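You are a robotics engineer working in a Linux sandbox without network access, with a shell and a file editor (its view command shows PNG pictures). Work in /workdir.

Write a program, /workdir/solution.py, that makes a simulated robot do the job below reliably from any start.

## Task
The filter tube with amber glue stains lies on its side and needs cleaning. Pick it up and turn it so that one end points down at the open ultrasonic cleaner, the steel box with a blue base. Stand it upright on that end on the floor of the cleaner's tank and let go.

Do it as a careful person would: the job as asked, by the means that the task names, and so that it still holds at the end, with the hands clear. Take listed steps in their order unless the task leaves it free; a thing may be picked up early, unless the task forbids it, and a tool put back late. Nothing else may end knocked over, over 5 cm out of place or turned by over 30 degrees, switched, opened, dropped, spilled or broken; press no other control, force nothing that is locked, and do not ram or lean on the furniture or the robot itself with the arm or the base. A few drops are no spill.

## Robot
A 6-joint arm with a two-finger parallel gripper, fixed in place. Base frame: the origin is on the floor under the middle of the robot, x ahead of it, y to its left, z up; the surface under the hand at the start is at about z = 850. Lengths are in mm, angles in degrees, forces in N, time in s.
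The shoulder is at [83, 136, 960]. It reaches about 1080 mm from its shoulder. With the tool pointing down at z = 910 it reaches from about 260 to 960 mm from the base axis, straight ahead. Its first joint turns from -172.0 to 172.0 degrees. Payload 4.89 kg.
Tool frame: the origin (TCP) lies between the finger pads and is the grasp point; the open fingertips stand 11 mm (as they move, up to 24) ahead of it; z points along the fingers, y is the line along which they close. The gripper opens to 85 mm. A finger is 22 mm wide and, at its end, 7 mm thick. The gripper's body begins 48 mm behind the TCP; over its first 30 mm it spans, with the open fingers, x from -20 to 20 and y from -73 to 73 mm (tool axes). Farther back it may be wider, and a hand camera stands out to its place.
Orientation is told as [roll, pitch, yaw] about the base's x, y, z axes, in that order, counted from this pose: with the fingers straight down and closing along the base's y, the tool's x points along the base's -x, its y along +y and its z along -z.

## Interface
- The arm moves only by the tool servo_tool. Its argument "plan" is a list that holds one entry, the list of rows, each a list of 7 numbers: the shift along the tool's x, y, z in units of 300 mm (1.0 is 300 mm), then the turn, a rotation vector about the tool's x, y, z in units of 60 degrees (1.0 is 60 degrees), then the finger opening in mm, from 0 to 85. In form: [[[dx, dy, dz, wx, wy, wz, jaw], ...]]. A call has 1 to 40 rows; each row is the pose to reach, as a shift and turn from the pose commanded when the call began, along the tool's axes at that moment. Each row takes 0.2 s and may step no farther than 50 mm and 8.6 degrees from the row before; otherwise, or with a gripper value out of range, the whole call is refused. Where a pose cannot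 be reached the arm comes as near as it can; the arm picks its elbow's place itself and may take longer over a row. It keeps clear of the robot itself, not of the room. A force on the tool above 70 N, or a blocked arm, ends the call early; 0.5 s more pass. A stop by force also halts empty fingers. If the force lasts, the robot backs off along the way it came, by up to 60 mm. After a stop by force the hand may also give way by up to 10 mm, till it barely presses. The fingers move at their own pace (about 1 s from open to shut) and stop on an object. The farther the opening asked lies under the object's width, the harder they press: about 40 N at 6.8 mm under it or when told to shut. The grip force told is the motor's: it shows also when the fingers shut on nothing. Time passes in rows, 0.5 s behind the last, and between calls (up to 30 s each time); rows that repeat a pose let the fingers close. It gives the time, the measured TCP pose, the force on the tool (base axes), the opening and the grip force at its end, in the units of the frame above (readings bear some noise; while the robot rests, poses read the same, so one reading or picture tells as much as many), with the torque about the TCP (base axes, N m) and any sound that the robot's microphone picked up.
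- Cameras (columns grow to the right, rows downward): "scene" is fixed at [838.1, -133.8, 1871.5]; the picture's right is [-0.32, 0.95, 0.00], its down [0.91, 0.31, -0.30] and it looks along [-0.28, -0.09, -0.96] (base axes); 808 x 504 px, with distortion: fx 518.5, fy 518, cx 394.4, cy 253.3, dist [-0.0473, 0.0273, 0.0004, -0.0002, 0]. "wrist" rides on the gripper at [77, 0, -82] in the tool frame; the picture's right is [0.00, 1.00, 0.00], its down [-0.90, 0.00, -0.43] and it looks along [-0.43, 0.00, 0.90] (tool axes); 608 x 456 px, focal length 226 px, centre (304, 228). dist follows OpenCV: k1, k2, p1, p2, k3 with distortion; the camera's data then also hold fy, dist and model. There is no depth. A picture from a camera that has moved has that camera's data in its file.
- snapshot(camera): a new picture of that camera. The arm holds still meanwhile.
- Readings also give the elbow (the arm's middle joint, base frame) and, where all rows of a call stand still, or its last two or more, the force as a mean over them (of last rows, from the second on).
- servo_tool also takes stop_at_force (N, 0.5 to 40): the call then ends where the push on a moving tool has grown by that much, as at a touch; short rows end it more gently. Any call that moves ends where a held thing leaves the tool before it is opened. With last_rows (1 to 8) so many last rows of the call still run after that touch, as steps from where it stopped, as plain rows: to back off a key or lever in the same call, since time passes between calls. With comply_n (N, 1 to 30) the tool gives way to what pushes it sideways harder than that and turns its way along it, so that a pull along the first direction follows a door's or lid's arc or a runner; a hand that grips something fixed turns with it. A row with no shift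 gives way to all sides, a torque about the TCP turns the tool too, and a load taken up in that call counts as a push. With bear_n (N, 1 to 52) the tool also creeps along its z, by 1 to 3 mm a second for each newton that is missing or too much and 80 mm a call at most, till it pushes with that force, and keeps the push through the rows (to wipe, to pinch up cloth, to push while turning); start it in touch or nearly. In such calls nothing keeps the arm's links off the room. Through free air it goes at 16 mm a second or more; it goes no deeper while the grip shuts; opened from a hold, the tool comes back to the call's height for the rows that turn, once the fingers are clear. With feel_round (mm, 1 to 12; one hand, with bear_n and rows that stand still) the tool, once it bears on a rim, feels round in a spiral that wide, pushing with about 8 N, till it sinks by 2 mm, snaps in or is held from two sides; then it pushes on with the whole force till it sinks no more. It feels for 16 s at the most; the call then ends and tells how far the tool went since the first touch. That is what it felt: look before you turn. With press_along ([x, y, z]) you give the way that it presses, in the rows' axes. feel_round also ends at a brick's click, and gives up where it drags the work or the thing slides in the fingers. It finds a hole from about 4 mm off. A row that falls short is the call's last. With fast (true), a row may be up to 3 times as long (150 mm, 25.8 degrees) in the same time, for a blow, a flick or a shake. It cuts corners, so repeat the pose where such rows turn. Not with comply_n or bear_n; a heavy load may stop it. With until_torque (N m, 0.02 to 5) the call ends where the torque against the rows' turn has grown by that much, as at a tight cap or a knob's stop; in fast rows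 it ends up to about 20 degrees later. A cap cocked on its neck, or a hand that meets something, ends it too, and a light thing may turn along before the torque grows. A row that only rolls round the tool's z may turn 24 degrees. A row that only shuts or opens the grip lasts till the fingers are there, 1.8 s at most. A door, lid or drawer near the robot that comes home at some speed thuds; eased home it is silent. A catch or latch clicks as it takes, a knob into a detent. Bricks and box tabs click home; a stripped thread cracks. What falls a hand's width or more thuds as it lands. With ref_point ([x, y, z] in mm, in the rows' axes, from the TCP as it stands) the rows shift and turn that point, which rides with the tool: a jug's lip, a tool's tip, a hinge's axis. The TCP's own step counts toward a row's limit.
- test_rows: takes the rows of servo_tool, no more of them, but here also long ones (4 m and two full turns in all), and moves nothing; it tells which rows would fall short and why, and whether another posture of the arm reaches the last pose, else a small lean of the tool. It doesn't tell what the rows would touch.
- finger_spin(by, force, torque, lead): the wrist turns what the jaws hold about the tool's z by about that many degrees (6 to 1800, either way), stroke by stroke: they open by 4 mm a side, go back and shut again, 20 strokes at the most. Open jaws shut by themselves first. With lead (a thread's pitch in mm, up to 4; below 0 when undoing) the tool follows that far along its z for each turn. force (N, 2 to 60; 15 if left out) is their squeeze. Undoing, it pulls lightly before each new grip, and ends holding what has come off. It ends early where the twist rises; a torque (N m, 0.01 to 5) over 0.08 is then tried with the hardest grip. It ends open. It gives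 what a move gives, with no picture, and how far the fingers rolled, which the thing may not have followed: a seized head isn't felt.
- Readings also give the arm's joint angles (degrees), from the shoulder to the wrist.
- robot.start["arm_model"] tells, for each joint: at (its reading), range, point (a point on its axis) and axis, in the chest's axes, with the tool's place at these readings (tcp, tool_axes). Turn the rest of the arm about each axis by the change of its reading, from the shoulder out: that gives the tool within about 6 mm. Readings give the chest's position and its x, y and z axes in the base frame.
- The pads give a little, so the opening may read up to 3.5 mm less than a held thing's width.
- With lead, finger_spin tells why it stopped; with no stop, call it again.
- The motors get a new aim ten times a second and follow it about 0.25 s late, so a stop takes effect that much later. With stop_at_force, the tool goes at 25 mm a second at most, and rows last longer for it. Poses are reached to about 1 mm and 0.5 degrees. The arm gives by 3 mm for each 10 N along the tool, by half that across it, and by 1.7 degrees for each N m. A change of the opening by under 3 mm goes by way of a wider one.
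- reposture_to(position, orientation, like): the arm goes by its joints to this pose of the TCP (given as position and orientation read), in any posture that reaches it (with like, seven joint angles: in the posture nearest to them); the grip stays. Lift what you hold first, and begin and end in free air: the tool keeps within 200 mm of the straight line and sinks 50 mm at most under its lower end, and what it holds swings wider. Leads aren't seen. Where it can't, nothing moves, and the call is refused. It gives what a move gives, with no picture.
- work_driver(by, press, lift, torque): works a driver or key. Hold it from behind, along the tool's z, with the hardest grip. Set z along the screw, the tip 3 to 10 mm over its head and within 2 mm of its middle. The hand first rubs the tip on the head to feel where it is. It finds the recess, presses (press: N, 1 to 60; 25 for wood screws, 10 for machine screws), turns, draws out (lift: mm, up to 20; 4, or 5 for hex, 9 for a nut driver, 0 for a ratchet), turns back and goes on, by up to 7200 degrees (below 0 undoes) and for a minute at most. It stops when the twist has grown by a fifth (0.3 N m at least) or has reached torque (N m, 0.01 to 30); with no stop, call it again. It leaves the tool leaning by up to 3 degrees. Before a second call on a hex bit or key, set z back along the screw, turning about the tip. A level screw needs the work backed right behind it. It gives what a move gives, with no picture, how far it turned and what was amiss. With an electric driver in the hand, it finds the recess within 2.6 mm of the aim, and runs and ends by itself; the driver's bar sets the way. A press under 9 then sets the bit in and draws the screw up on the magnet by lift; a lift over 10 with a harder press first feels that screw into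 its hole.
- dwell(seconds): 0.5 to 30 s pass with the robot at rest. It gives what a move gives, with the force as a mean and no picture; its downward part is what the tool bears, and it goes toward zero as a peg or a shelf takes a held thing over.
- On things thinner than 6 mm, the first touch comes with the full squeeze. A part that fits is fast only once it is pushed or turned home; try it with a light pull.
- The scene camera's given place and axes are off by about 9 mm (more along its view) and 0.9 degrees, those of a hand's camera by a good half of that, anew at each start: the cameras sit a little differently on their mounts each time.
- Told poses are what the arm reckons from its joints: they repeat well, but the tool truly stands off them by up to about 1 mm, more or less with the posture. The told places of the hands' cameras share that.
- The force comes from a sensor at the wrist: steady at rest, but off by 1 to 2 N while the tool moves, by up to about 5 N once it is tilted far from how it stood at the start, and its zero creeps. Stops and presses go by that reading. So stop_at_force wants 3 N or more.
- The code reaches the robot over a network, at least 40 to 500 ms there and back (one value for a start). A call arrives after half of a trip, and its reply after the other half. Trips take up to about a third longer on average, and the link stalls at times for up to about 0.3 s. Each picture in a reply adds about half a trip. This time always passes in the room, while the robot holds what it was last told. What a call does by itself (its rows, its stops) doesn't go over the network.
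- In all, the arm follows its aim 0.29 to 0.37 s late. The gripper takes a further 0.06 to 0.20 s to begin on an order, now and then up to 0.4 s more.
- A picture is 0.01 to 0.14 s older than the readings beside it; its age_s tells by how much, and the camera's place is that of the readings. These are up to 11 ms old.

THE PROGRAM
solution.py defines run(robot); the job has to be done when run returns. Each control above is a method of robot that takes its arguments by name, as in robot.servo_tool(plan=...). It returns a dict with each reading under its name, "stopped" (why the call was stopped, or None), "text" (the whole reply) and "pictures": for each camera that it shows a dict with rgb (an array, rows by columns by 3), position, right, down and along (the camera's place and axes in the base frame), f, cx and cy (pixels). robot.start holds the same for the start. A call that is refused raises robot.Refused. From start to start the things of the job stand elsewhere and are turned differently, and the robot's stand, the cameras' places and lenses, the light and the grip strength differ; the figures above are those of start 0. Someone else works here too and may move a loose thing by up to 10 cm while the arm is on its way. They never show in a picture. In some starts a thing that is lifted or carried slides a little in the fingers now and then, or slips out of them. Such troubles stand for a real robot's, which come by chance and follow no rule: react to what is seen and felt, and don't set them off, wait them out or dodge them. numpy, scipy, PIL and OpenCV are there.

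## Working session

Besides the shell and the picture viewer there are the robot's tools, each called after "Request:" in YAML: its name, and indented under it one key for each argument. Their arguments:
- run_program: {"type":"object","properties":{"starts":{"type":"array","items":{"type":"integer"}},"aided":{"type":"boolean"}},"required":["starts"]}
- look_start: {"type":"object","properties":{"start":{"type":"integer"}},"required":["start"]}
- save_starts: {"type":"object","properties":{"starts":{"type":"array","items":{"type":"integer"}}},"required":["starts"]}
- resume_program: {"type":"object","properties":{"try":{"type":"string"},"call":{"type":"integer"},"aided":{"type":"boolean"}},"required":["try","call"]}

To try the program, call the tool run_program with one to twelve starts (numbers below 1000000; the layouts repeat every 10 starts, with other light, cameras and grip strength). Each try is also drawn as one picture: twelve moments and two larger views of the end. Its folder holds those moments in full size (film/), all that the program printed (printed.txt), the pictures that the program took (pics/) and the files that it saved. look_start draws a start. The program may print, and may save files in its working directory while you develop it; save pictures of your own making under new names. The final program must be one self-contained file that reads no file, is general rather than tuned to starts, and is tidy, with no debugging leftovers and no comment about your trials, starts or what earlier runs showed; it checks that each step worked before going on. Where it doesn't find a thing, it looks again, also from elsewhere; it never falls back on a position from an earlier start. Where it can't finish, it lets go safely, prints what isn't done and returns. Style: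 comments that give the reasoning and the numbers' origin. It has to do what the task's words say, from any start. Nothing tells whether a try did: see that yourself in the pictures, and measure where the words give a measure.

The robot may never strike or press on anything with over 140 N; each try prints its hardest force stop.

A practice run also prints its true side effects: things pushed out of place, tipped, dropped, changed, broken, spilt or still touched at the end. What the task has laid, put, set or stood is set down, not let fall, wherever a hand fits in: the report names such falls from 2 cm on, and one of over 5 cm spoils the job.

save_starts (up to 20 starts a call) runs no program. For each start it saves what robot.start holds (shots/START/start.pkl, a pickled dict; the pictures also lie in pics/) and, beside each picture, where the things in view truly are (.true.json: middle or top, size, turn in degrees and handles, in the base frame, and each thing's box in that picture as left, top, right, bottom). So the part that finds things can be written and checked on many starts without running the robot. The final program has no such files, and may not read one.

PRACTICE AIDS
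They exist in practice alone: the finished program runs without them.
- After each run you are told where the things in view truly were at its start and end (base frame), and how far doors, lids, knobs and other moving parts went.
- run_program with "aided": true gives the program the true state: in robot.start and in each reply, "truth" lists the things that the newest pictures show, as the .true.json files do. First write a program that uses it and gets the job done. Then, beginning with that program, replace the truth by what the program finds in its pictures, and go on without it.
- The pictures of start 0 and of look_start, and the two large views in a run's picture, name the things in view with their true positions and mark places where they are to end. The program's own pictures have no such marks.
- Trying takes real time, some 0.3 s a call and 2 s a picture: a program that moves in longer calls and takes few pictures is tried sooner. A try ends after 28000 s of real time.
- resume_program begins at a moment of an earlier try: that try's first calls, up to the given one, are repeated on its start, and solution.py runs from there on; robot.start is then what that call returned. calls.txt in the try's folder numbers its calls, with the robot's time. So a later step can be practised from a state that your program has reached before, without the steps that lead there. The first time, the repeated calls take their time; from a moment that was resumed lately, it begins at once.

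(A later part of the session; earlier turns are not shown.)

View /tmp/z.png

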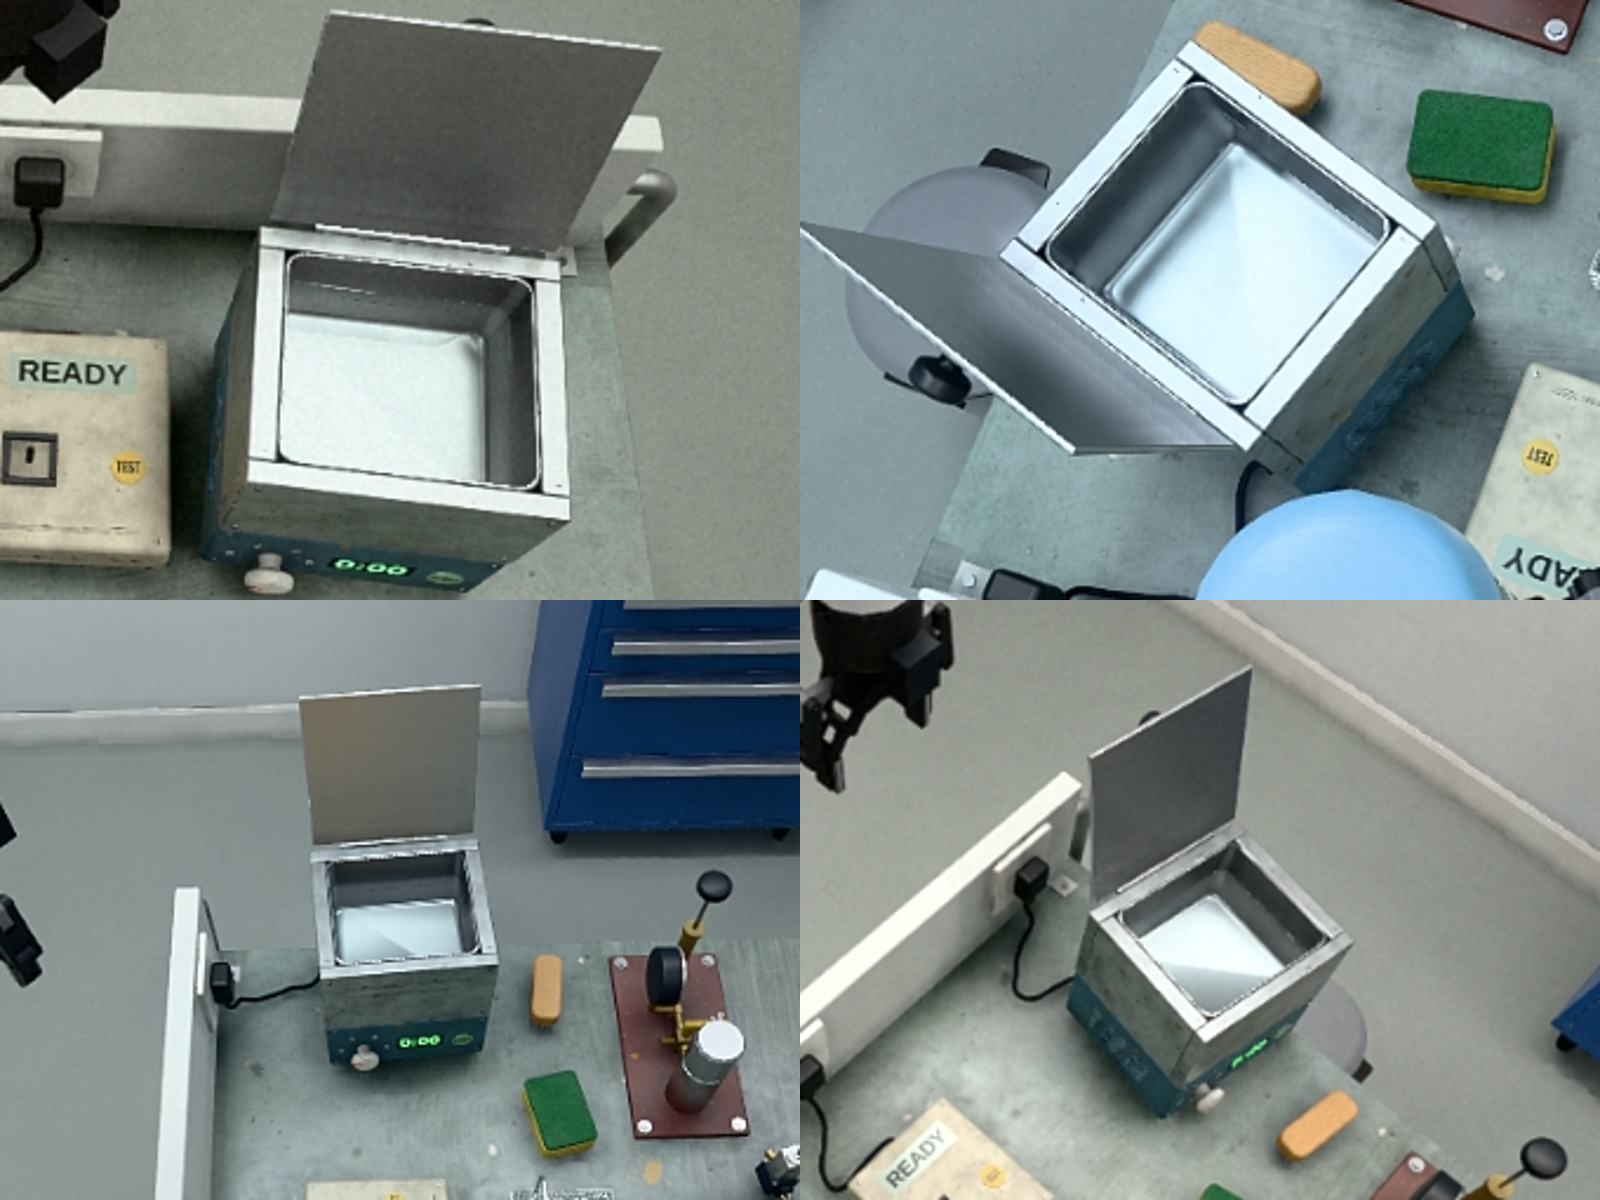

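```bash
mkdir -p /workdir/dev; cd /workdir/dev; cat > lib0.py <<'EOF'
import numpy as np, pickle, cv2
from scipy.spatial.transform import Rotation as Rot
R0=np.diag([-1.,1,-1])
def pose_of(r):
    return np.array(r['position'],float), Rot.from_euler('xyz',r['orientation'],degrees=True).as_matrix()@R0
def unit(v):
    v=np.asarray(v,float); return v/np.linalg.norm(v)
def frame(z,x):
    z=unit(z); x=np.asarray(x,float); x=unit(x-z*(x@z)); return np.column_stack([x,np.cross(z,x),z])
def hz(a): return np.array([np.cos(np.radians(a)),np.sin(np.radians(a)),0.])
Z=np.array([0,0,1.])
def tilted(head,t):
    # fingers lean by t toward heading; camera behind (t=0: camera at -heading)
    h=hz(head); t=np.radians(t)
    return frame(h*np.sin(t)-Z*np.cos(t), -h*np.cos(t)-Z*np.sin(t))
class Arm:
    def __init__(s,robot):
        s.r=robot; s.last=robot.start; s.jaw=85.; s.shots=[]
    @property
    def pose(s): return pose_of(s.last)
    def go(s,p,R=None,jaw=None,step=40,astep=7,**kw):
        p0,Ra=s.pose
        if R is None: R=Ra
        if jaw is not None: s.jaw=jaw
        d=Ra.T@(np.asarray(p,float)-p0); w=Rot.from_matrix(Ra.T@R).as_rotvec(degrees=True)
        n=int(max(1,np.ceil(np.linalg.norm(d)/step),np.ceil(np.linalg.norm(w)/astep)))
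        n=min(n,39)
        rows=[[*(d*k/n/300),*(w*k/n/60),s.jaw] for k in range(1,n+1)]
        if 'stop_at_force' not in kw: rows.append(rows[-1])
        s.last=s.r.servo_tool(plan=[[[float(x) for x in r] for r in rows]],**kw)
        l=s.last
        print('go',np.round(p,1),'->',l['position'],l['orientation'],'F',l['ft_force'],'w',l['width'],'q',l['joint angles'],l['stopped'],list(l.get('pictures',{})))
        return l
    def snap(s,cam,tag=''):
        r=s.r.snapshot(camera=cam)
        s.shots.append(dict(cam=cam,tag=tag,pic=r['pictures'][cam],reply={k:v for k,v in r.items() if k!='pictures'},last={k:v for k,v in s.last.items() if k!='pictures'}))
        return r
    def save(s):
        pickle.dump(s.shots,open('shots.pkl','wb'))
EOF
cat > e1.py <<'EOF'
def run(robot):
    a=Arm(robot)
    r=a.snap('wrist'); print({k:v for k,v in r.items() if k not in('pictures','truth')})
    # hand seen from the scene camera
    cam=np.array(robot.start['pictures']['scene']['position'])
    P=np.array([640,-400,1350.])
    a.go([560,-250,1350])
    print(a.last['text'])
    a.go(P,tilted(-45,0))
    # tool level, pointing away; closing line vertical then level
    a.go(P+[80,-80,100],frame(hz(-45),-Z)); a.snap('scene','camdown')
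    a.go(P+[80,-80,100],frame(hz(-45),hz(-135)),jaw=30); a.snap('scene','side')
    a.go(P+[80,-80,100],frame(hz(-45),Z)); a.snap('scene','camup');a.snap('wrist','camup')
    a.go(P+[80,-80,100],frame(hz(-45),hz(-135)),jaw=85)
    a.go(P+[80,-80,100],frame(hz(-45),-Z))
    a.go(P,tilted(-45,0))
    T=np.array([561,-506,868.])
    a.go(T+[0,0,200],tilted(-45,0)); a.snap('wrist','tube200')
    a.go(T+[0,0,100],tilted(-45,0)); a.snap('wrist','tube100')
    a.go(T+[0,0,50],tilted(-45,0)); a.snap('wrist','tube50')
    a.go(T+[0,0,400],tilted(-45,0))
    C=np.array([779,-49,1044.])
    a.go(C+[0,0,270],tilted(-45,0)); a.snap('wrist','cl')
    a.go(C+[0,0,150],tilted(41,0)); a.snap('wrist','cl')
    a.go(C+[0,0,50]+hz(41)*35,tilted(41,0),jaw=0); a.snap('wrist','cl')
    a.go(C+[0,0,-30]+hz(41)*35,tilted(41,0),stop_at_force=5)
    a.go(C+[0,0,-110]+hz(41)*35,tilted(41,0),stop_at_force=5,step=3); a.snap('wrist','floor'); a.snap('scene','floor')
    print(a.last['text'])
    a.go(C+[0,0,100]+hz(41)*35,tilted(41,0))
    a.save()
EOF
cat lib0.py e1.py > ../solution.py
```

```text
(no output)
```

Request:
run_program:
  starts: [7]
  aided: true

```text
start 7: the program ran to its end; ended at 52 s after 31 calls; force stops 0; side effects: none; picture: runs/003_start7/film.png
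truly, at the start (base frame, mm): used filter screen middle [561.0, -506.0, 868.0], turned 45.0 degrees; coil tester plug middle [493.0, -83.0, 950.0], turned 45.0 degrees; pulse counter plug middle [394.0, -182.0, 950.0], turned 45.0 degrees; cleaner lid middle [707.0, 35.0, 1132.0], turned to 105.0 degrees (shut 0.0, open 105.0); encoder wheel crank middle [526.0, -314.0, 914.0], turned to 0.0 degrees (shut 0.0, open 360.0); coil tester cord middle [529.0, -126.0, 865.0]; coil test key middle [686.0, -177.0, 900.0], slid to -0.0 (shut 0.0, open 2.0); coil tester middle [643.0, -191.0, 888.0], turned 45.0 degrees; counter zero key middle [450.0, -349.0, 912.0], slid to -0.0 (shut 0.0, open 2.0); pulse counter cord middle [394.0, -237.0, 867.0]; ultrasonic cleaner middle [779.0, -49.0, 947.0], turned 41.0 degrees; cleaner timer dial middle [804.0, -158.0, 892.0], turned to 0.0 degrees (shut 0.0, open 180.0); ultrasonic cleaner cord middle [695.0, 78.0, 866.0]; used strainer disc middle [614.0, -433.0, 855.0], turned 45.0 degrees; ultrasonic cleaner plug middle [727.0, 150.0, 950.0], turned 45.0 degrees; wire basket middle [785.0, -347.0, 897.0], turned 45.0 degrees
truly, at the end (base frame, mm): used filter screen middle [561.0, -506.0, 868.0], turned 45.0 degrees; cleaner lid middle [707.0, 34.0, 1132.0], turned to 104.1 degrees (shut 0.0, open 105.0); ultrasonic cleaner middle [778.0, -49.0, 947.0], turned 40.0 degrees; cleaner start key middle [883.0, -71.0, 894.0], slid to -0.0 (shut 0.0, open 2.0); cleaner timer dial middle [802.0, -158.0, 892.0], turned to 0.0 degrees (shut 0.0, open 180.0); coil test key middle [686.0, -177.0, 900.0], slid to -0.0 (shut 0.0, open 2.0); coil tester middle [643.0, -191.0, 888.0], turned 45.0 degrees; sponge middle [912.0, -234.0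, 866.0]; parts brush middle [1032.0, -113.0, 867.0], turned 37.0 degrees; coil tester plug middle [493.0, -83.0, 950.0], turned 45.0 degrees; air pump knob middle [1156.0, -216.0, 1042.0], slid to -0.0 (shut 0.0, open 60.0); coil tester cord middle [529.0, -126.0, 865.0]; filter housing cap middle [1043.0, -329.0, 965.0], turned 45.0 degrees; wire basket middle [785.0, -347.0, 897.0], turned 45.0 degrees
truly, parts that move: cleaner lid turns from 0 (shut) to 105 (open) degrees: 105 at the start, 104.1 to 105 on the way, 104.1 at the end; encoder wheel crank turns from 0 (shut) to 360 (open) degrees: 0 at the start, 0 to 0 on the way, 0 at the end; coil test key slides from 0 (shut) to 2 (open) mm: -0 at the start, -0 to -0 on the way, -0 at the end; counter zero key slides from 0 (shut) to 2 (open) mm: -0 at the start, -0 to -0 on the way, -0 at the end; cleaner timer dial turns from 0 (shut) to 180 (open) degrees: 0 at the start, 0 to 0 on the way, 0 at the end; nozzle case lid turns from 0 (shut) to 170 (open) degrees: -0 at the start, -0 to -0 on the way, -0 at the end; needle case lid turns from 0 (shut) to 170 (open) degrees: -0 at the start, -0 to -0 on the way, -0 at the end; nozzle case lid turns from 0 (shut) to 170 (open) degrees: -0 at the start, -0 to -0 on the way, -0 at the end
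100.9, -89.8, 56.0] F [-2.7, -1.3, 1.1] w 85.1 q [-45.7, 23.6, 0.0, 66.3, 180.0, 89.3, -0.2] None []
go [ 640. -400. 1350.] -> [655.1, -414.9, 1368.9] [0.0, -17.7, -44.9] F [0.0, -0.3, 0.0] w 85.1 q [-45.6, 40.0, 0.0, 3.7, 61.4, 89.8, -0.7] None []
go [ 561. -506. 1068.] -> [560.3, -505.6, 1067.5] [0.1, 0.3, -44.8] F [-0.2, 0.1, 0.1] w 85.1 q [-56.2, 29.3, 0.0, 63.7, 92.7, 90.0, -11.3] None []
go [ 561. -506.  968.] -> [560.7, -505.9, 968.1] [0.1, -0.2, -45.3] F [-0.5, -0.1, 0.3] w 85.1 q [-56.2, 31.6, 0.0, 75.0, 106.8, 89.9, -10.9] None []
go [ 561. -506.  918.] -> [561.0, -505.9, 918.3] [-0.2, 0.0, -44.9] F [-0.1, -0.3, 0.0] w 85.1 q [-56.1, 34.1, 0.0, 78.8, 112.8, 90.2, -11.1] None []
go [ 561. -506. 1268.] -> [561.7, -506.4, 1268.0] [-0.2, 0.0, -44.9] F [-0.2, 0.0, -0.1] w 85.1 q [-56.0, 42.6, 0.0, 10.2, 52.8, 90.2, -11.1] None []
go [ 779.  -49. 1314.] -> [727.8, -154.7, 1302.5] [0.4, -0.1, -45.0] F [-0.3, 0.1, -0.2] w 85.1 q [-24.4, 43.7, 0.0, 1.3, 45.3, 89.7, 20.6] None []
go [ 779.  -49. 1194.] -> [778.8, -49.1, 1193.6] [-0.1, 0.3, 41.1] F [-0.7, -0.6, -0.1] w 85.1 q [-14.5, 33.7, 0.0, 38.1, 71.8, 90.3, -55.6] None []
go [ 805.4  -26.  1094. ] -> [805.7, -26.2, 1094.3] [0.1, -0.1, 40.8] F [0.0, -0.1, 0.4] w 0.0 q [-12.4, 34.9, 0.0, 51.1, 86.0, 89.9, -53.2] None []
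go [ 805.4  -26.  1014. ] -> [805.9, -26.4, 1013.7] [0.1, -0.1, 40.8] F [-0.4, 0.2, 0.3] w 0.0 q [-12.4, 35.3, 0.0, 62.2, 97.5, 89.9, -53.2] None []
go [805.4 -26.  934. ] -> [804.1, -23.8, 986.3] [-1.5, -0.3, 40.7] F [-3.4, 3.2, -1.2] w 0.0 q [-12.0, 35.0, 0.0, 67.2, 103.6, 90.7, -52.7] stopped in row 13: the force on the tool changed by as much as was asked; the commanded pose now lies on the row's line, as far along as the tool got []
clock: 50.3
position: [804.1, -23.8, 986.3]
orientation: [-1.5, -0.3, 40.7]
ft_force: [-3.4, 3.2, -1.2]
torque: [-0.14, -0.15, -0.15]
width: 0.0
grip_force: 23.2
joint angles: [-12.0, 35.0, 0.0, 67.2, 103.6, 90.7, -52.7]
elbow: [300.1, -44.0, 1308.2]
joints allow a turn about the tool's z of: [220.0, -120.0]
the forearm leant on something, up to 21 N
chest position: [-0.2, 0.5, 960.0]
chest axes: [[1.0, 0.0, 0.0002], [0.0, 1.0, -0.0005], [-0.0002, 0.0005, 1.0]]
stopped in row 13: the force on the tool changed by as much as was asked; the commanded pose now lies on the row's line, as far along as the tool got
go [ 805.4  -26.  1144. ] -> [809.7, -30.7, 1142.8] [1.2, 0.2, 41.3] F [-0.3, 0.2, -0.2] w 0.0 q [-12.8, 37.9, 0.0, 38.6, 75.4, 89.5, -54.1] None []
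```

```bash
cd /workdir; ls runs/003_start7 runs/003_start7/pics; head -c 3500 runs/003_start7/printed.txt; cat runs/003_start7/calls.txt | head -20
```

```text
runs/003_start7:
calls.txt
film
film.png
pics
printed.txt
shots.pkl
solution.py

runs/003_start7/pics:
000_scene.json
000_scene.png
000_wrist.json
000_wrist.png
001_wrist.json
001_wrist.png
006_scene.json
006_scene.png
008_scene.json
008_scene.png
010_scene.json
010_scene.png
011_wrist.json
011_wrist.png
018_wrist.json
018_wrist.png
020_wrist.json
020_wrist.png
022_wrist.json
022_wrist.png
026_wrist.json
026_wrist.png
029_wrist.json
029_wrist.png
031_wrist.json
031_wrist.png
035_wrist.json
035_wrist.png
036_scene.json
036_scene.png
{'stopped': None, 'text': 'taken', 'taken': ''}
go [ 560 -250 1350] -> [559.9, -249.8, 1350.5] [-0.1, -0.1, -0.1] F [0.0, 0.4, -0.5] w 85.1 q [-40.4, 16.5, 0.0, 38.5, 55.2, 90.0, -40.4] None []
clock: 2.3
position: [559.9, -249.8, 1350.5]
orientation: [-0.1, -0.1, -0.1]
ft_force: [0.0, 0.4, -0.5]
torque: [-0.06, -0.03, -0.01]
width: 85.1
grip_force: 0.0
joint angles: [-40.4, 16.5, 0.0, 38.5, 55.2, 90.0, -40.4]
elbow: [155.9, -73.1, 1367.1]
joints allow a turn about the tool's z of: [210.0, -130.0]
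chest position: [-0.0, 0.1, 960.0]
chest axes: [[1.0, 0.0, 0.0], [0.0, 1.0, 0.0], [0.0, 0.0, 1.0]]
go [ 640. -400. 1350.] -> [602.5, -330.4, 1348.1] [-0.2, -0.2, -24.2] F [0.1, 0.1, -0.2] w 85.1 q [-43.5, 37.2, 0.0, 4.7, 42.3, 90.1, -19.3] None []
go [ 720. -480. 1450.] -> [719.9, -479.5, 1450.8] [4.1, -89.9, -49.2] F [-2.8, -1.0, 0.8] w 85.1 q [-45.6, 23.6, 0.0, 66.2, 179.6, 89.5, 0.0] None []
go [ 720. -480. 1450.] -> [720.0, -479.9, 1449.9] [-90.0, -0.1, 45.1] F [-2.7, -1.1, 1.2] w 30.4 q [-45.7, 23.6, 0.0, 66.3, 179.9, 89.1, -89.9] None []
go [ 720. -480. 1450.] -> [720.0, -480.1, 1449.6] [-91.4, 85.2, 43.6] F [-2.6, -1.1, 1.2] w 30.4 q [-45.7, 23.7, 0.0, 66.4, 180.2, 89.2, -175.2] None []
go [ 720. -480. 1450.] -> [719.9, -480.2, 1450.1] [-89.9, -0.1, 45.0] F [-2.8, -1.2, 1.1] w 85.1 q [-45.7, 23.6, 0.0, 66.2, 179.8, 89.4, -89.9] None []
go [ 720. -480. 1450.] -> [719.9, -480.0, 1450.1] [-100.9, -89.8, 56.0] F [-2.7, -1.3, 1.1] w 85.1 q [-45.7, 23.6, 0.0, 66.3, 180.0, 89.3, -0.2] None []
go [ 640. -400. 1350.] -> [655.1, -414.9, 1368.9] [0.0, -17.7, -44.9] F [0.0, -0.3, 0.0] w 85.1 q [-45.6, 40.0, 0.0, 3.7, 61.4, 89.8, -0.7] None []
go [ 561. -506. 1068.] -> [560.3, -505.6, 1067.5] [0.1, 0.3, -44.8] F [-0.2, 0.1, 0.1] w 85.1 q [-56.2, 29.3, 0.0, 63.7, 92.7, 90.0, -11.3] None []
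go [ 561. -506.  968.] -> [560.7, -505.9, 968.1] [0.1, -0.2, -45.3] F [-0.5, -0.1, 0.3] w 85.1 q [-56.2, 31.6, 0.0, 75.0, 106.8, 89.9, -10.9] None []
go [ 561. -506.  918.] -> [561.0, -505.9, 918.3] [-0.2, 0.0, -44.9] F [-0.1, -0.3, 0.0] w 85.1 q [-56.1, 34.1, 0.0, 78.8, 112.8, 90.2, -11.1] None []
go [ 561. -506. 1268.] -> [561.7, -506.4, 1268.0] [-0.2, 0.0, -44.9] F [-0.2, 0.0, -0.1] w 85.1 q [-56.0, 42.6, 0.0, 10.2, 52.8, 90.2, -11.1] None []
go [ 779.  -49. 1314.] -> [727.8, -154.7, 1302.5] [0.4, -0.1, -45.0] F [-0.3, 0.1, -0.2] w 85.1 q [-24.4, 43.7, 0.0, 1.3, 45.3, 89.7, 20.6] None []
go [ 779.  -49. 1194.] -> [778.8, -49.1, 1193.6] [-0.1, 0.3, 41.1] F [-0.7, -0.6, -0.1] w 85.1 q [-14.5, 33.7, 0.0, 38.1, 71.8, 90.3, -55.6] None []
go [ 805.4  -26.  1094. ] -> [805.7, -26.2, 1094.3] [0.1, -0.1, 40.8] F [0.0, -0.1, 0.4] w 0.0 q [-12.4, 34.9, 0.0, 51.1, 86.0, 89.9, -53.2] None []
go [ 805.4  -26.  1014. ] -> [805.9, -26.4, 1013.7] [0.1, -0.1, 40.8] F [-0.4, 0.2, 0.3] w 0.0 q [-12.4, 35.3, 0.0, 62.2, 97.5, 89.9, -53.2] None []
go [805.4 -26.  934. ] -> [804.1, -23.8, 986.3] [-1.5, -0.3, 40.7] F [-3.4, 3.2, -1.2] w 0.0 q [-12.0, 35.0, 0.0, 67.2, 103.6, 90.7, -52.7] stopped in row 13: the force on the tool changed by as much as was asked; the commanded pose now lies on the row's line, as far along as the tool got []
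clock: 50.3
position: [804.1, -23.8, 986.3]
orientation: [-1.5, -0.3, 40.7]
ft_force: [-3.4, 3.2, -1.2]
torque: [-0.14, -0.15, -0.15]
width: 0.0
grip_force: 23.2
joint angles: [-12.0, 35.0, 0.0, 67.2, 103.6, 90.7, -52.7]
elbow: [300.1, -44.0, 1308.2]
joints allow a turn about the tool's z of: [220.0, -120.0]
the forearm leant on something, up to 21 N
ch1 0.1 s snapshot
2 2.3 s servo_tool
3 3.9 s servo_tool
4 7.7 s servo_tool
5 7.8 s snapshot
6 11.4 s servo_tool
7 11.5 s snapshot
8 14.9 s servo_tool
9 15.1 s snapshot
10 15.2 s snapshot
11 18.9 s servo_tool
12 22.4 s servo_tool
13 25.4 s servo_tool
14 28.3 s servo_tool
15 28.4 s snapshot
16 30.0 s servo_tool
17 30.1 s snapshot
18 31.5 s servo_tool
19 31.6 s snapshot
20 34.5 s servo_tool
```

View /workdir/runs/003_start7/film.png

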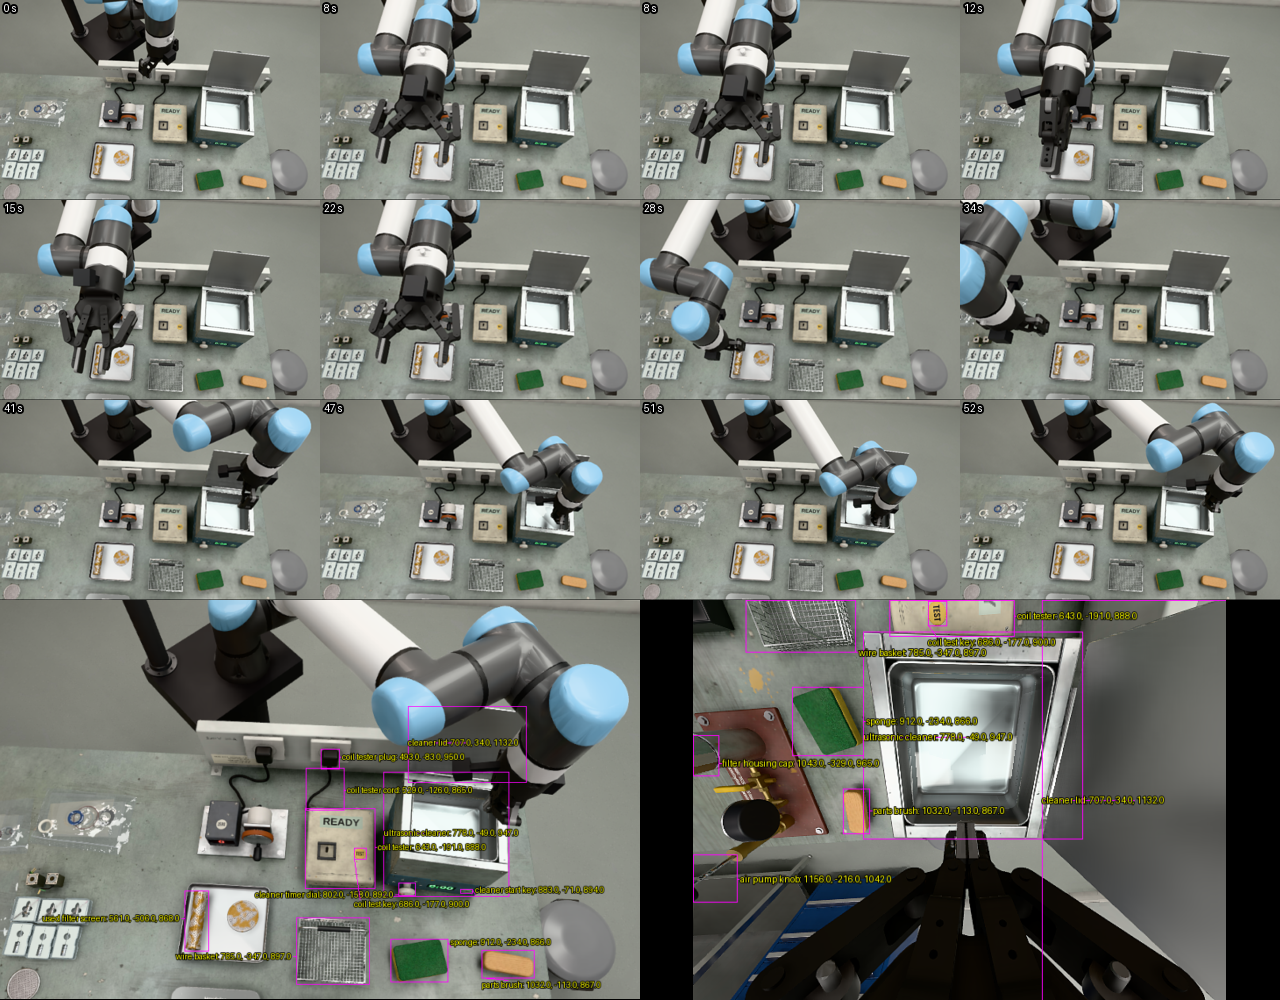

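```bash
cd /workdir; python3 -c "
from PIL import Image
P='runs/003_start7/pics/'
W=Image.new('RGB',(1500,900))
for i,n in enumerate(['006','008','010']):
    W.paste(Image.open(P+n+'_scene.png').crop((110,50,360,500)).resize((500,900),Image.BICUBIC).point(lambda v:255*(v/255)**0.6),(i*500,0))
W.save('/tmp/z.png')
W=Image.new('RGB',(1824,912))
for i,n in enumerate(['018','020','022','026','029','035']):
    W.paste(Image.open(P+n+'_wrist.png'),((i%3)*608,(i//3)*456))
W.save('/tmp/z2.png')
"
```

```text
(no output)
```

View /tmp/z.png

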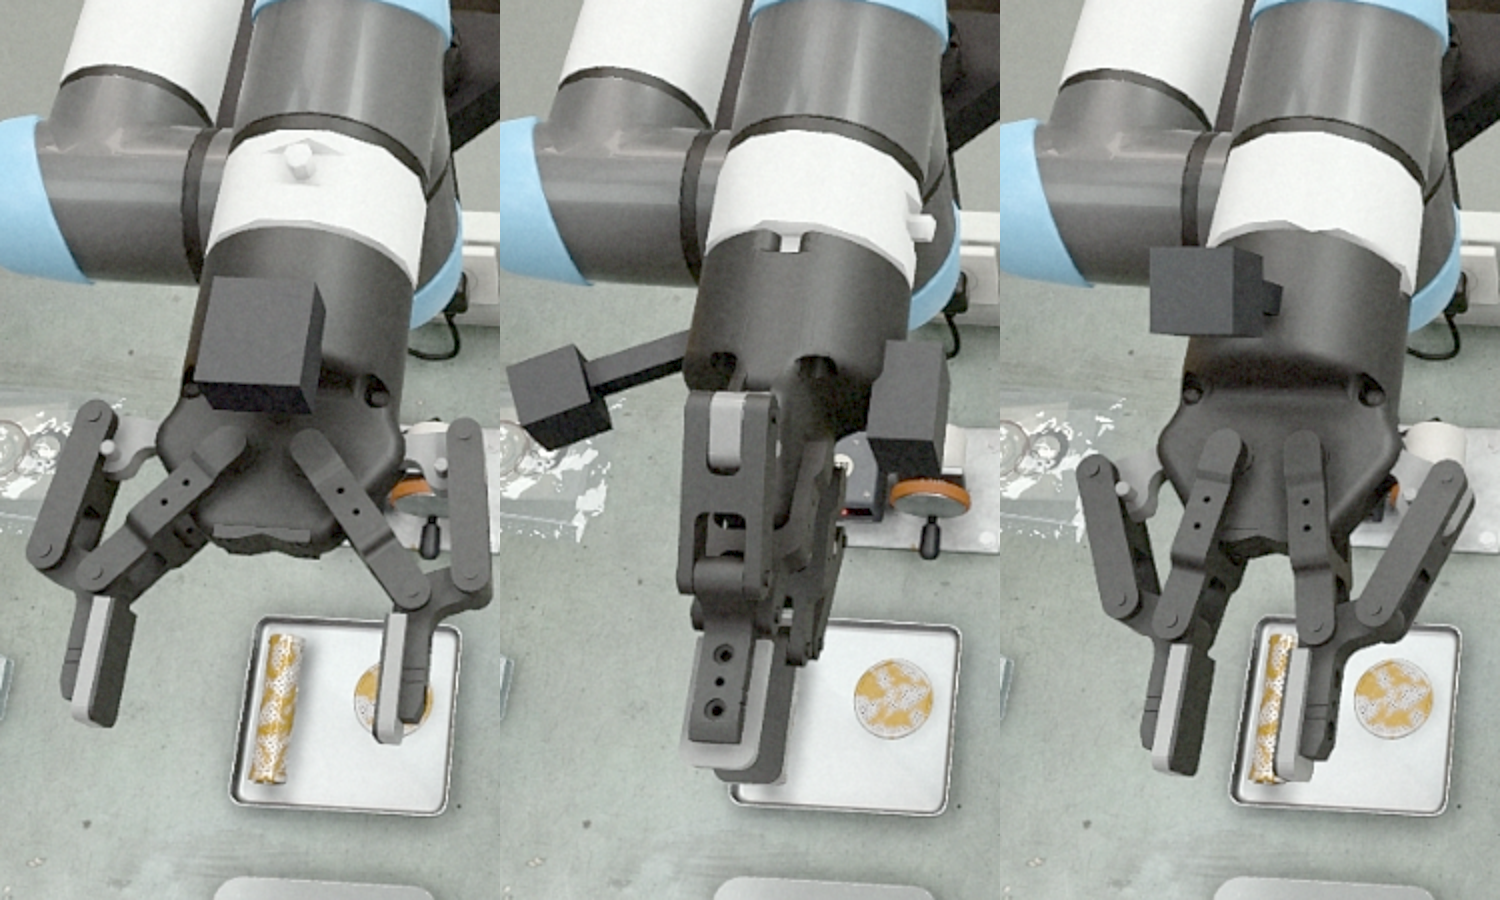

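View /tmp/z2.png

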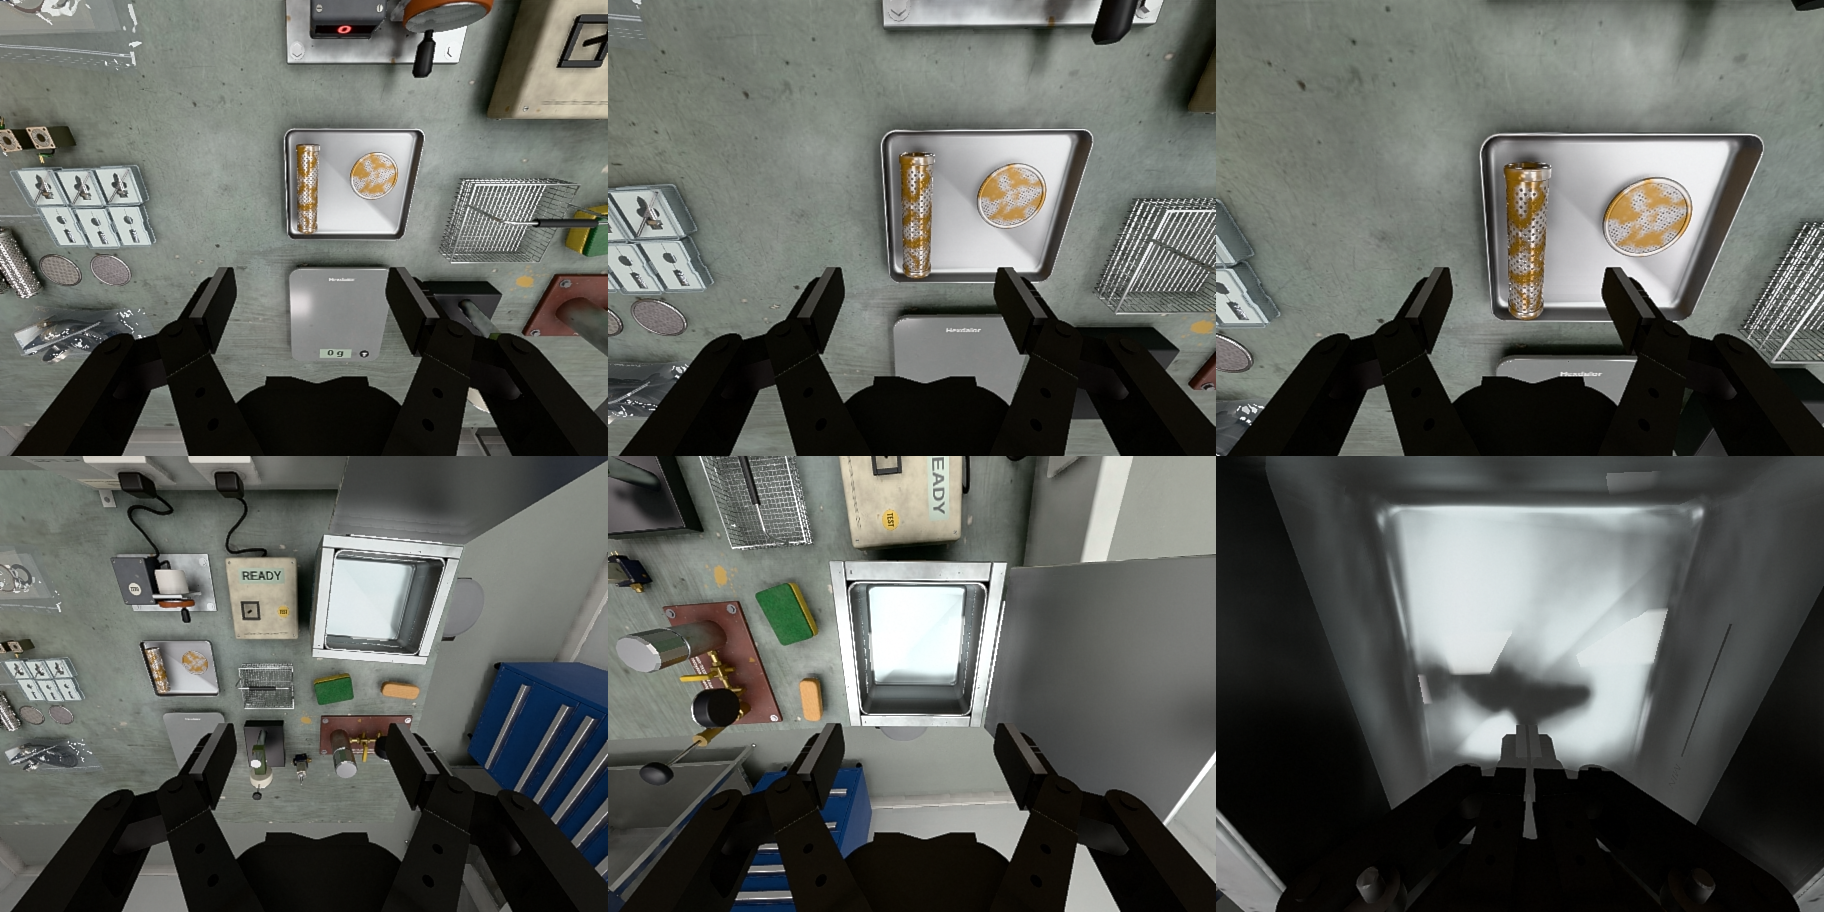

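```bash
cd /workdir/dev; cat > viz.py <<'EOF'
from lib0 import *
def proj(pic,P):
    P=np.atleast_2d(np.asarray(P,float))
    R=np.array([pic['right'],pic['down'],pic['along']]); c=(P-np.array(pic['position']))@R.T
    x,y=c[:,0]/c[:,2],c[:,1]/c[:,2]
    if 'dist' in pic:
        k1,k2,p1,p2,k3=pic['dist']; r2=x*x+y*y; g=1+k1*r2+k2*r2**2+k3*r2**3
        x,y=x*g+2*p1*x*y+p2*(r2+2*x*x), y*g+p1*(r2+2*y*y)+2*p2*x*y
    return np.column_stack([pic['f']*x+pic['cx'],pic.get('fy',pic['f'])*y+pic['cy']])
def rectify(pic,o,ex,ey,xr,yr,s=4,grid=10,gamma=1):
    xs=np.arange(xr[0],xr[1],1/s); ys=np.arange(yr[0],yr[1],1/s)
    X,Y=np.meshgrid(xs,ys)
    uv=proj(pic,np.asarray(o)+X.reshape(-1,1)*ex+Y.reshape(-1,1)*ey).astype(np.float32)
    im=cv2.remap(np.ascontiguousarray(pic['rgb']),uv[:,0].reshape(X.shape),uv[:,1].reshape(X.shape),cv2.INTER_CUBIC)
    im=(255*(im/255.)**gamma).astype(np.uint8)
    if grid:
        ov=im.copy()
        for x in range(int(np.ceil(xr[0]/grid)*grid),int(xr[1]),grid):
            u=int((x-xr[0])*s); cv2.line(ov,(u,0),(u,im.shape[0]),(255,0,0) if x%(5*grid)==0 else (255,255,0),1)
            if x%(2*grid)==0: cv2.putText(im,str(x),(u+1,12),0,.4,(255,0,255));cv2.putText(ov,str(x),(u+1,12),0,.4,(255,0,255))
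        for y in range(int(np.ceil(yr[0]/grid)*grid),int(yr[1]),grid):
            u=int((y-yr[0])*s); cv2.line(ov,(0,u),(im.shape[1],u),(255,0,0) if y%(5*grid)==0 else (255,255,0),1)
            if y%(2*grid)==0: cv2.putText(im,str(y),(1,u-1),0,.4,(255,0,255));cv2.putText(ov,str(y),(1,u-1),0,.4,(255,0,255))
        im=cv2.addWeighted(im,.6,ov,.4,0)
    return im
def show(ims,fn='/tmp/z.png',cols=None):
    cols=cols or len(ims); h=max(i.shape[0] for i in ims); w=max(i.shape[1] for i in ims)
    W=np.zeros((h*((len(ims)+cols-1)//cols),w*cols,3),np.uint8)
    for k,i in enumerate(ims):
        if i.ndim==2: i=np.dstack([i]*3)
        W[(k//cols)*h:(k//cols)*h+i.shape[0],(k%cols)*w:(k%cols)*w+i.shape[1]]=i
    cv2.imwrite(fn,W[...,::-1])
EOF
python3 -c "
from viz import *
S=pickle.load(open('../runs/003_start7/shots.pkl','rb'))
print([(s['cam'],s['tag']) for s in S])
ims=[]
s=S[2]; p,R=pose_of(s['last']); ims.append(rectify(s['pic'],p,R[:,0],R[:,2],(-80,110),(-180,40),gamma=.6))
print(R.T@(s['pic']['position']-p))
s=S[1]; p,R=pose_of(s['last']); ims.append(rectify(s['pic'],p-50*R[:,0],R[:,1],R[:,2],(-90,90),(-180,40),gamma=.6))
print(R.T@(s['pic']['position']-p))
show(ims)
"
```

```text
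[('wrist', ''), ('scene', 'camdown'), ('scene', 'side'), ('scene', 'camup'), ('wrist', 'camup'), ('wrist', 'tube200'), ('wrist', 'tube100'), ('wrist', 'tube50'), ('wrist', 'cl'), ('wrist', 'cl'), ('wrist', 'cl'), ('wrist', 'floor'), ('scene', 'floor')]
[-108.60143722 -378.11103073   60.00971818]
[-377.49038408  107.98574476   59.32940969]
```

View /tmp/z.png

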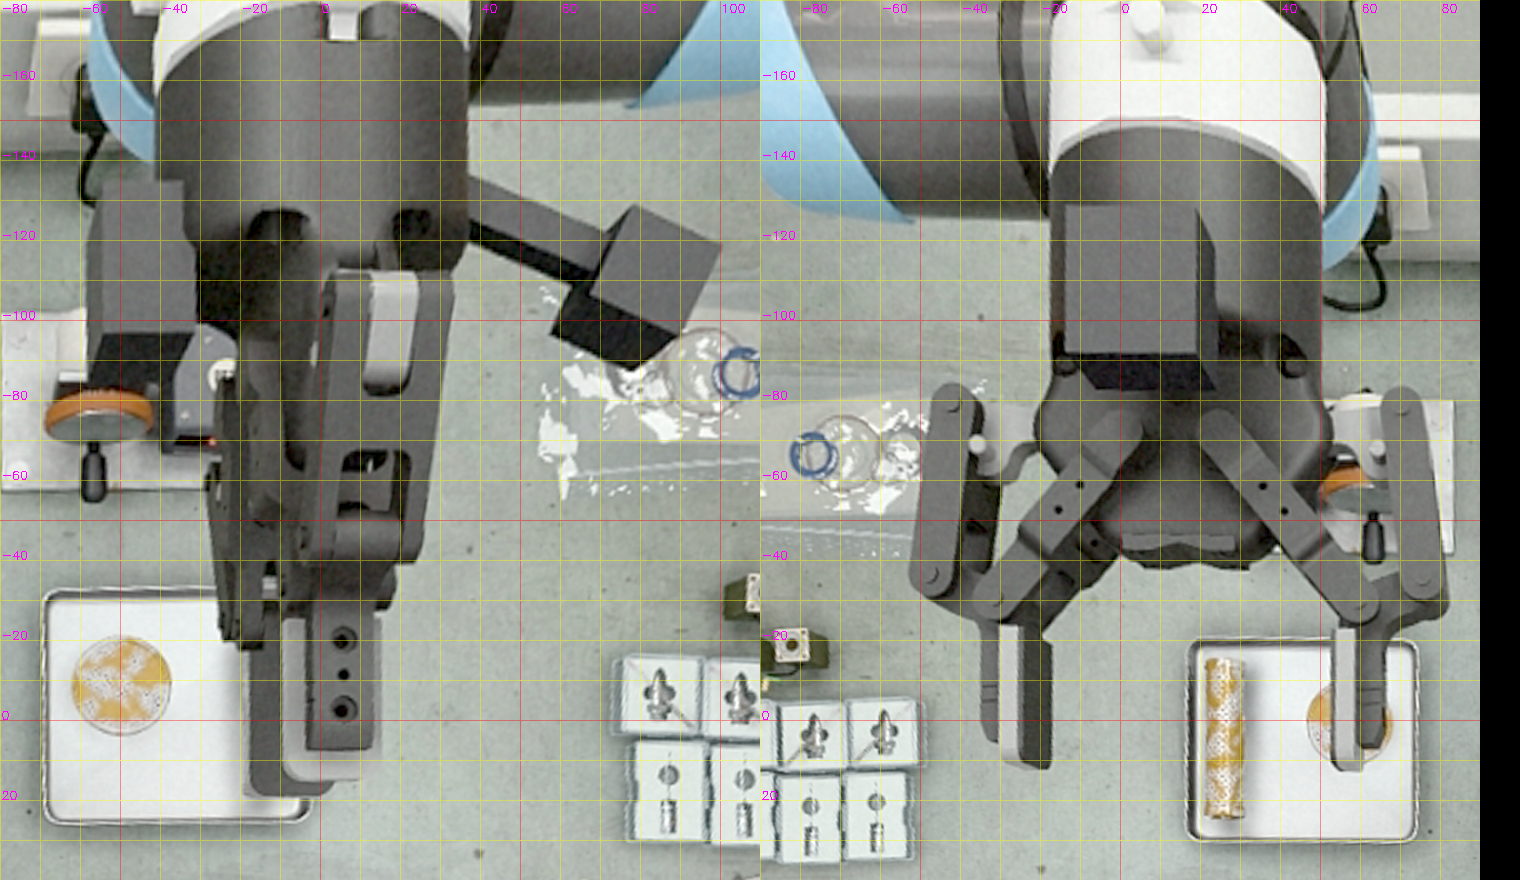

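```bash
cd /workdir/dev; python3 -c "
from viz import *
S=pickle.load(open('../runs/003_start7/shots.pkl','rb'))
ims=[]
T=np.array([561.4,-506,868.])
ims.append(rectify(S[7]['pic'],T,hz(45),hz(-45),(-50,60),(-90,90),s=5))
C=np.array([779,-49,1044.])
ims.append(rectify(S[9]['pic'],C,hz(41),hz(-49),(-110,110),(-110,110),s=4))
show(ims)
"
```

```text
(no output)
```

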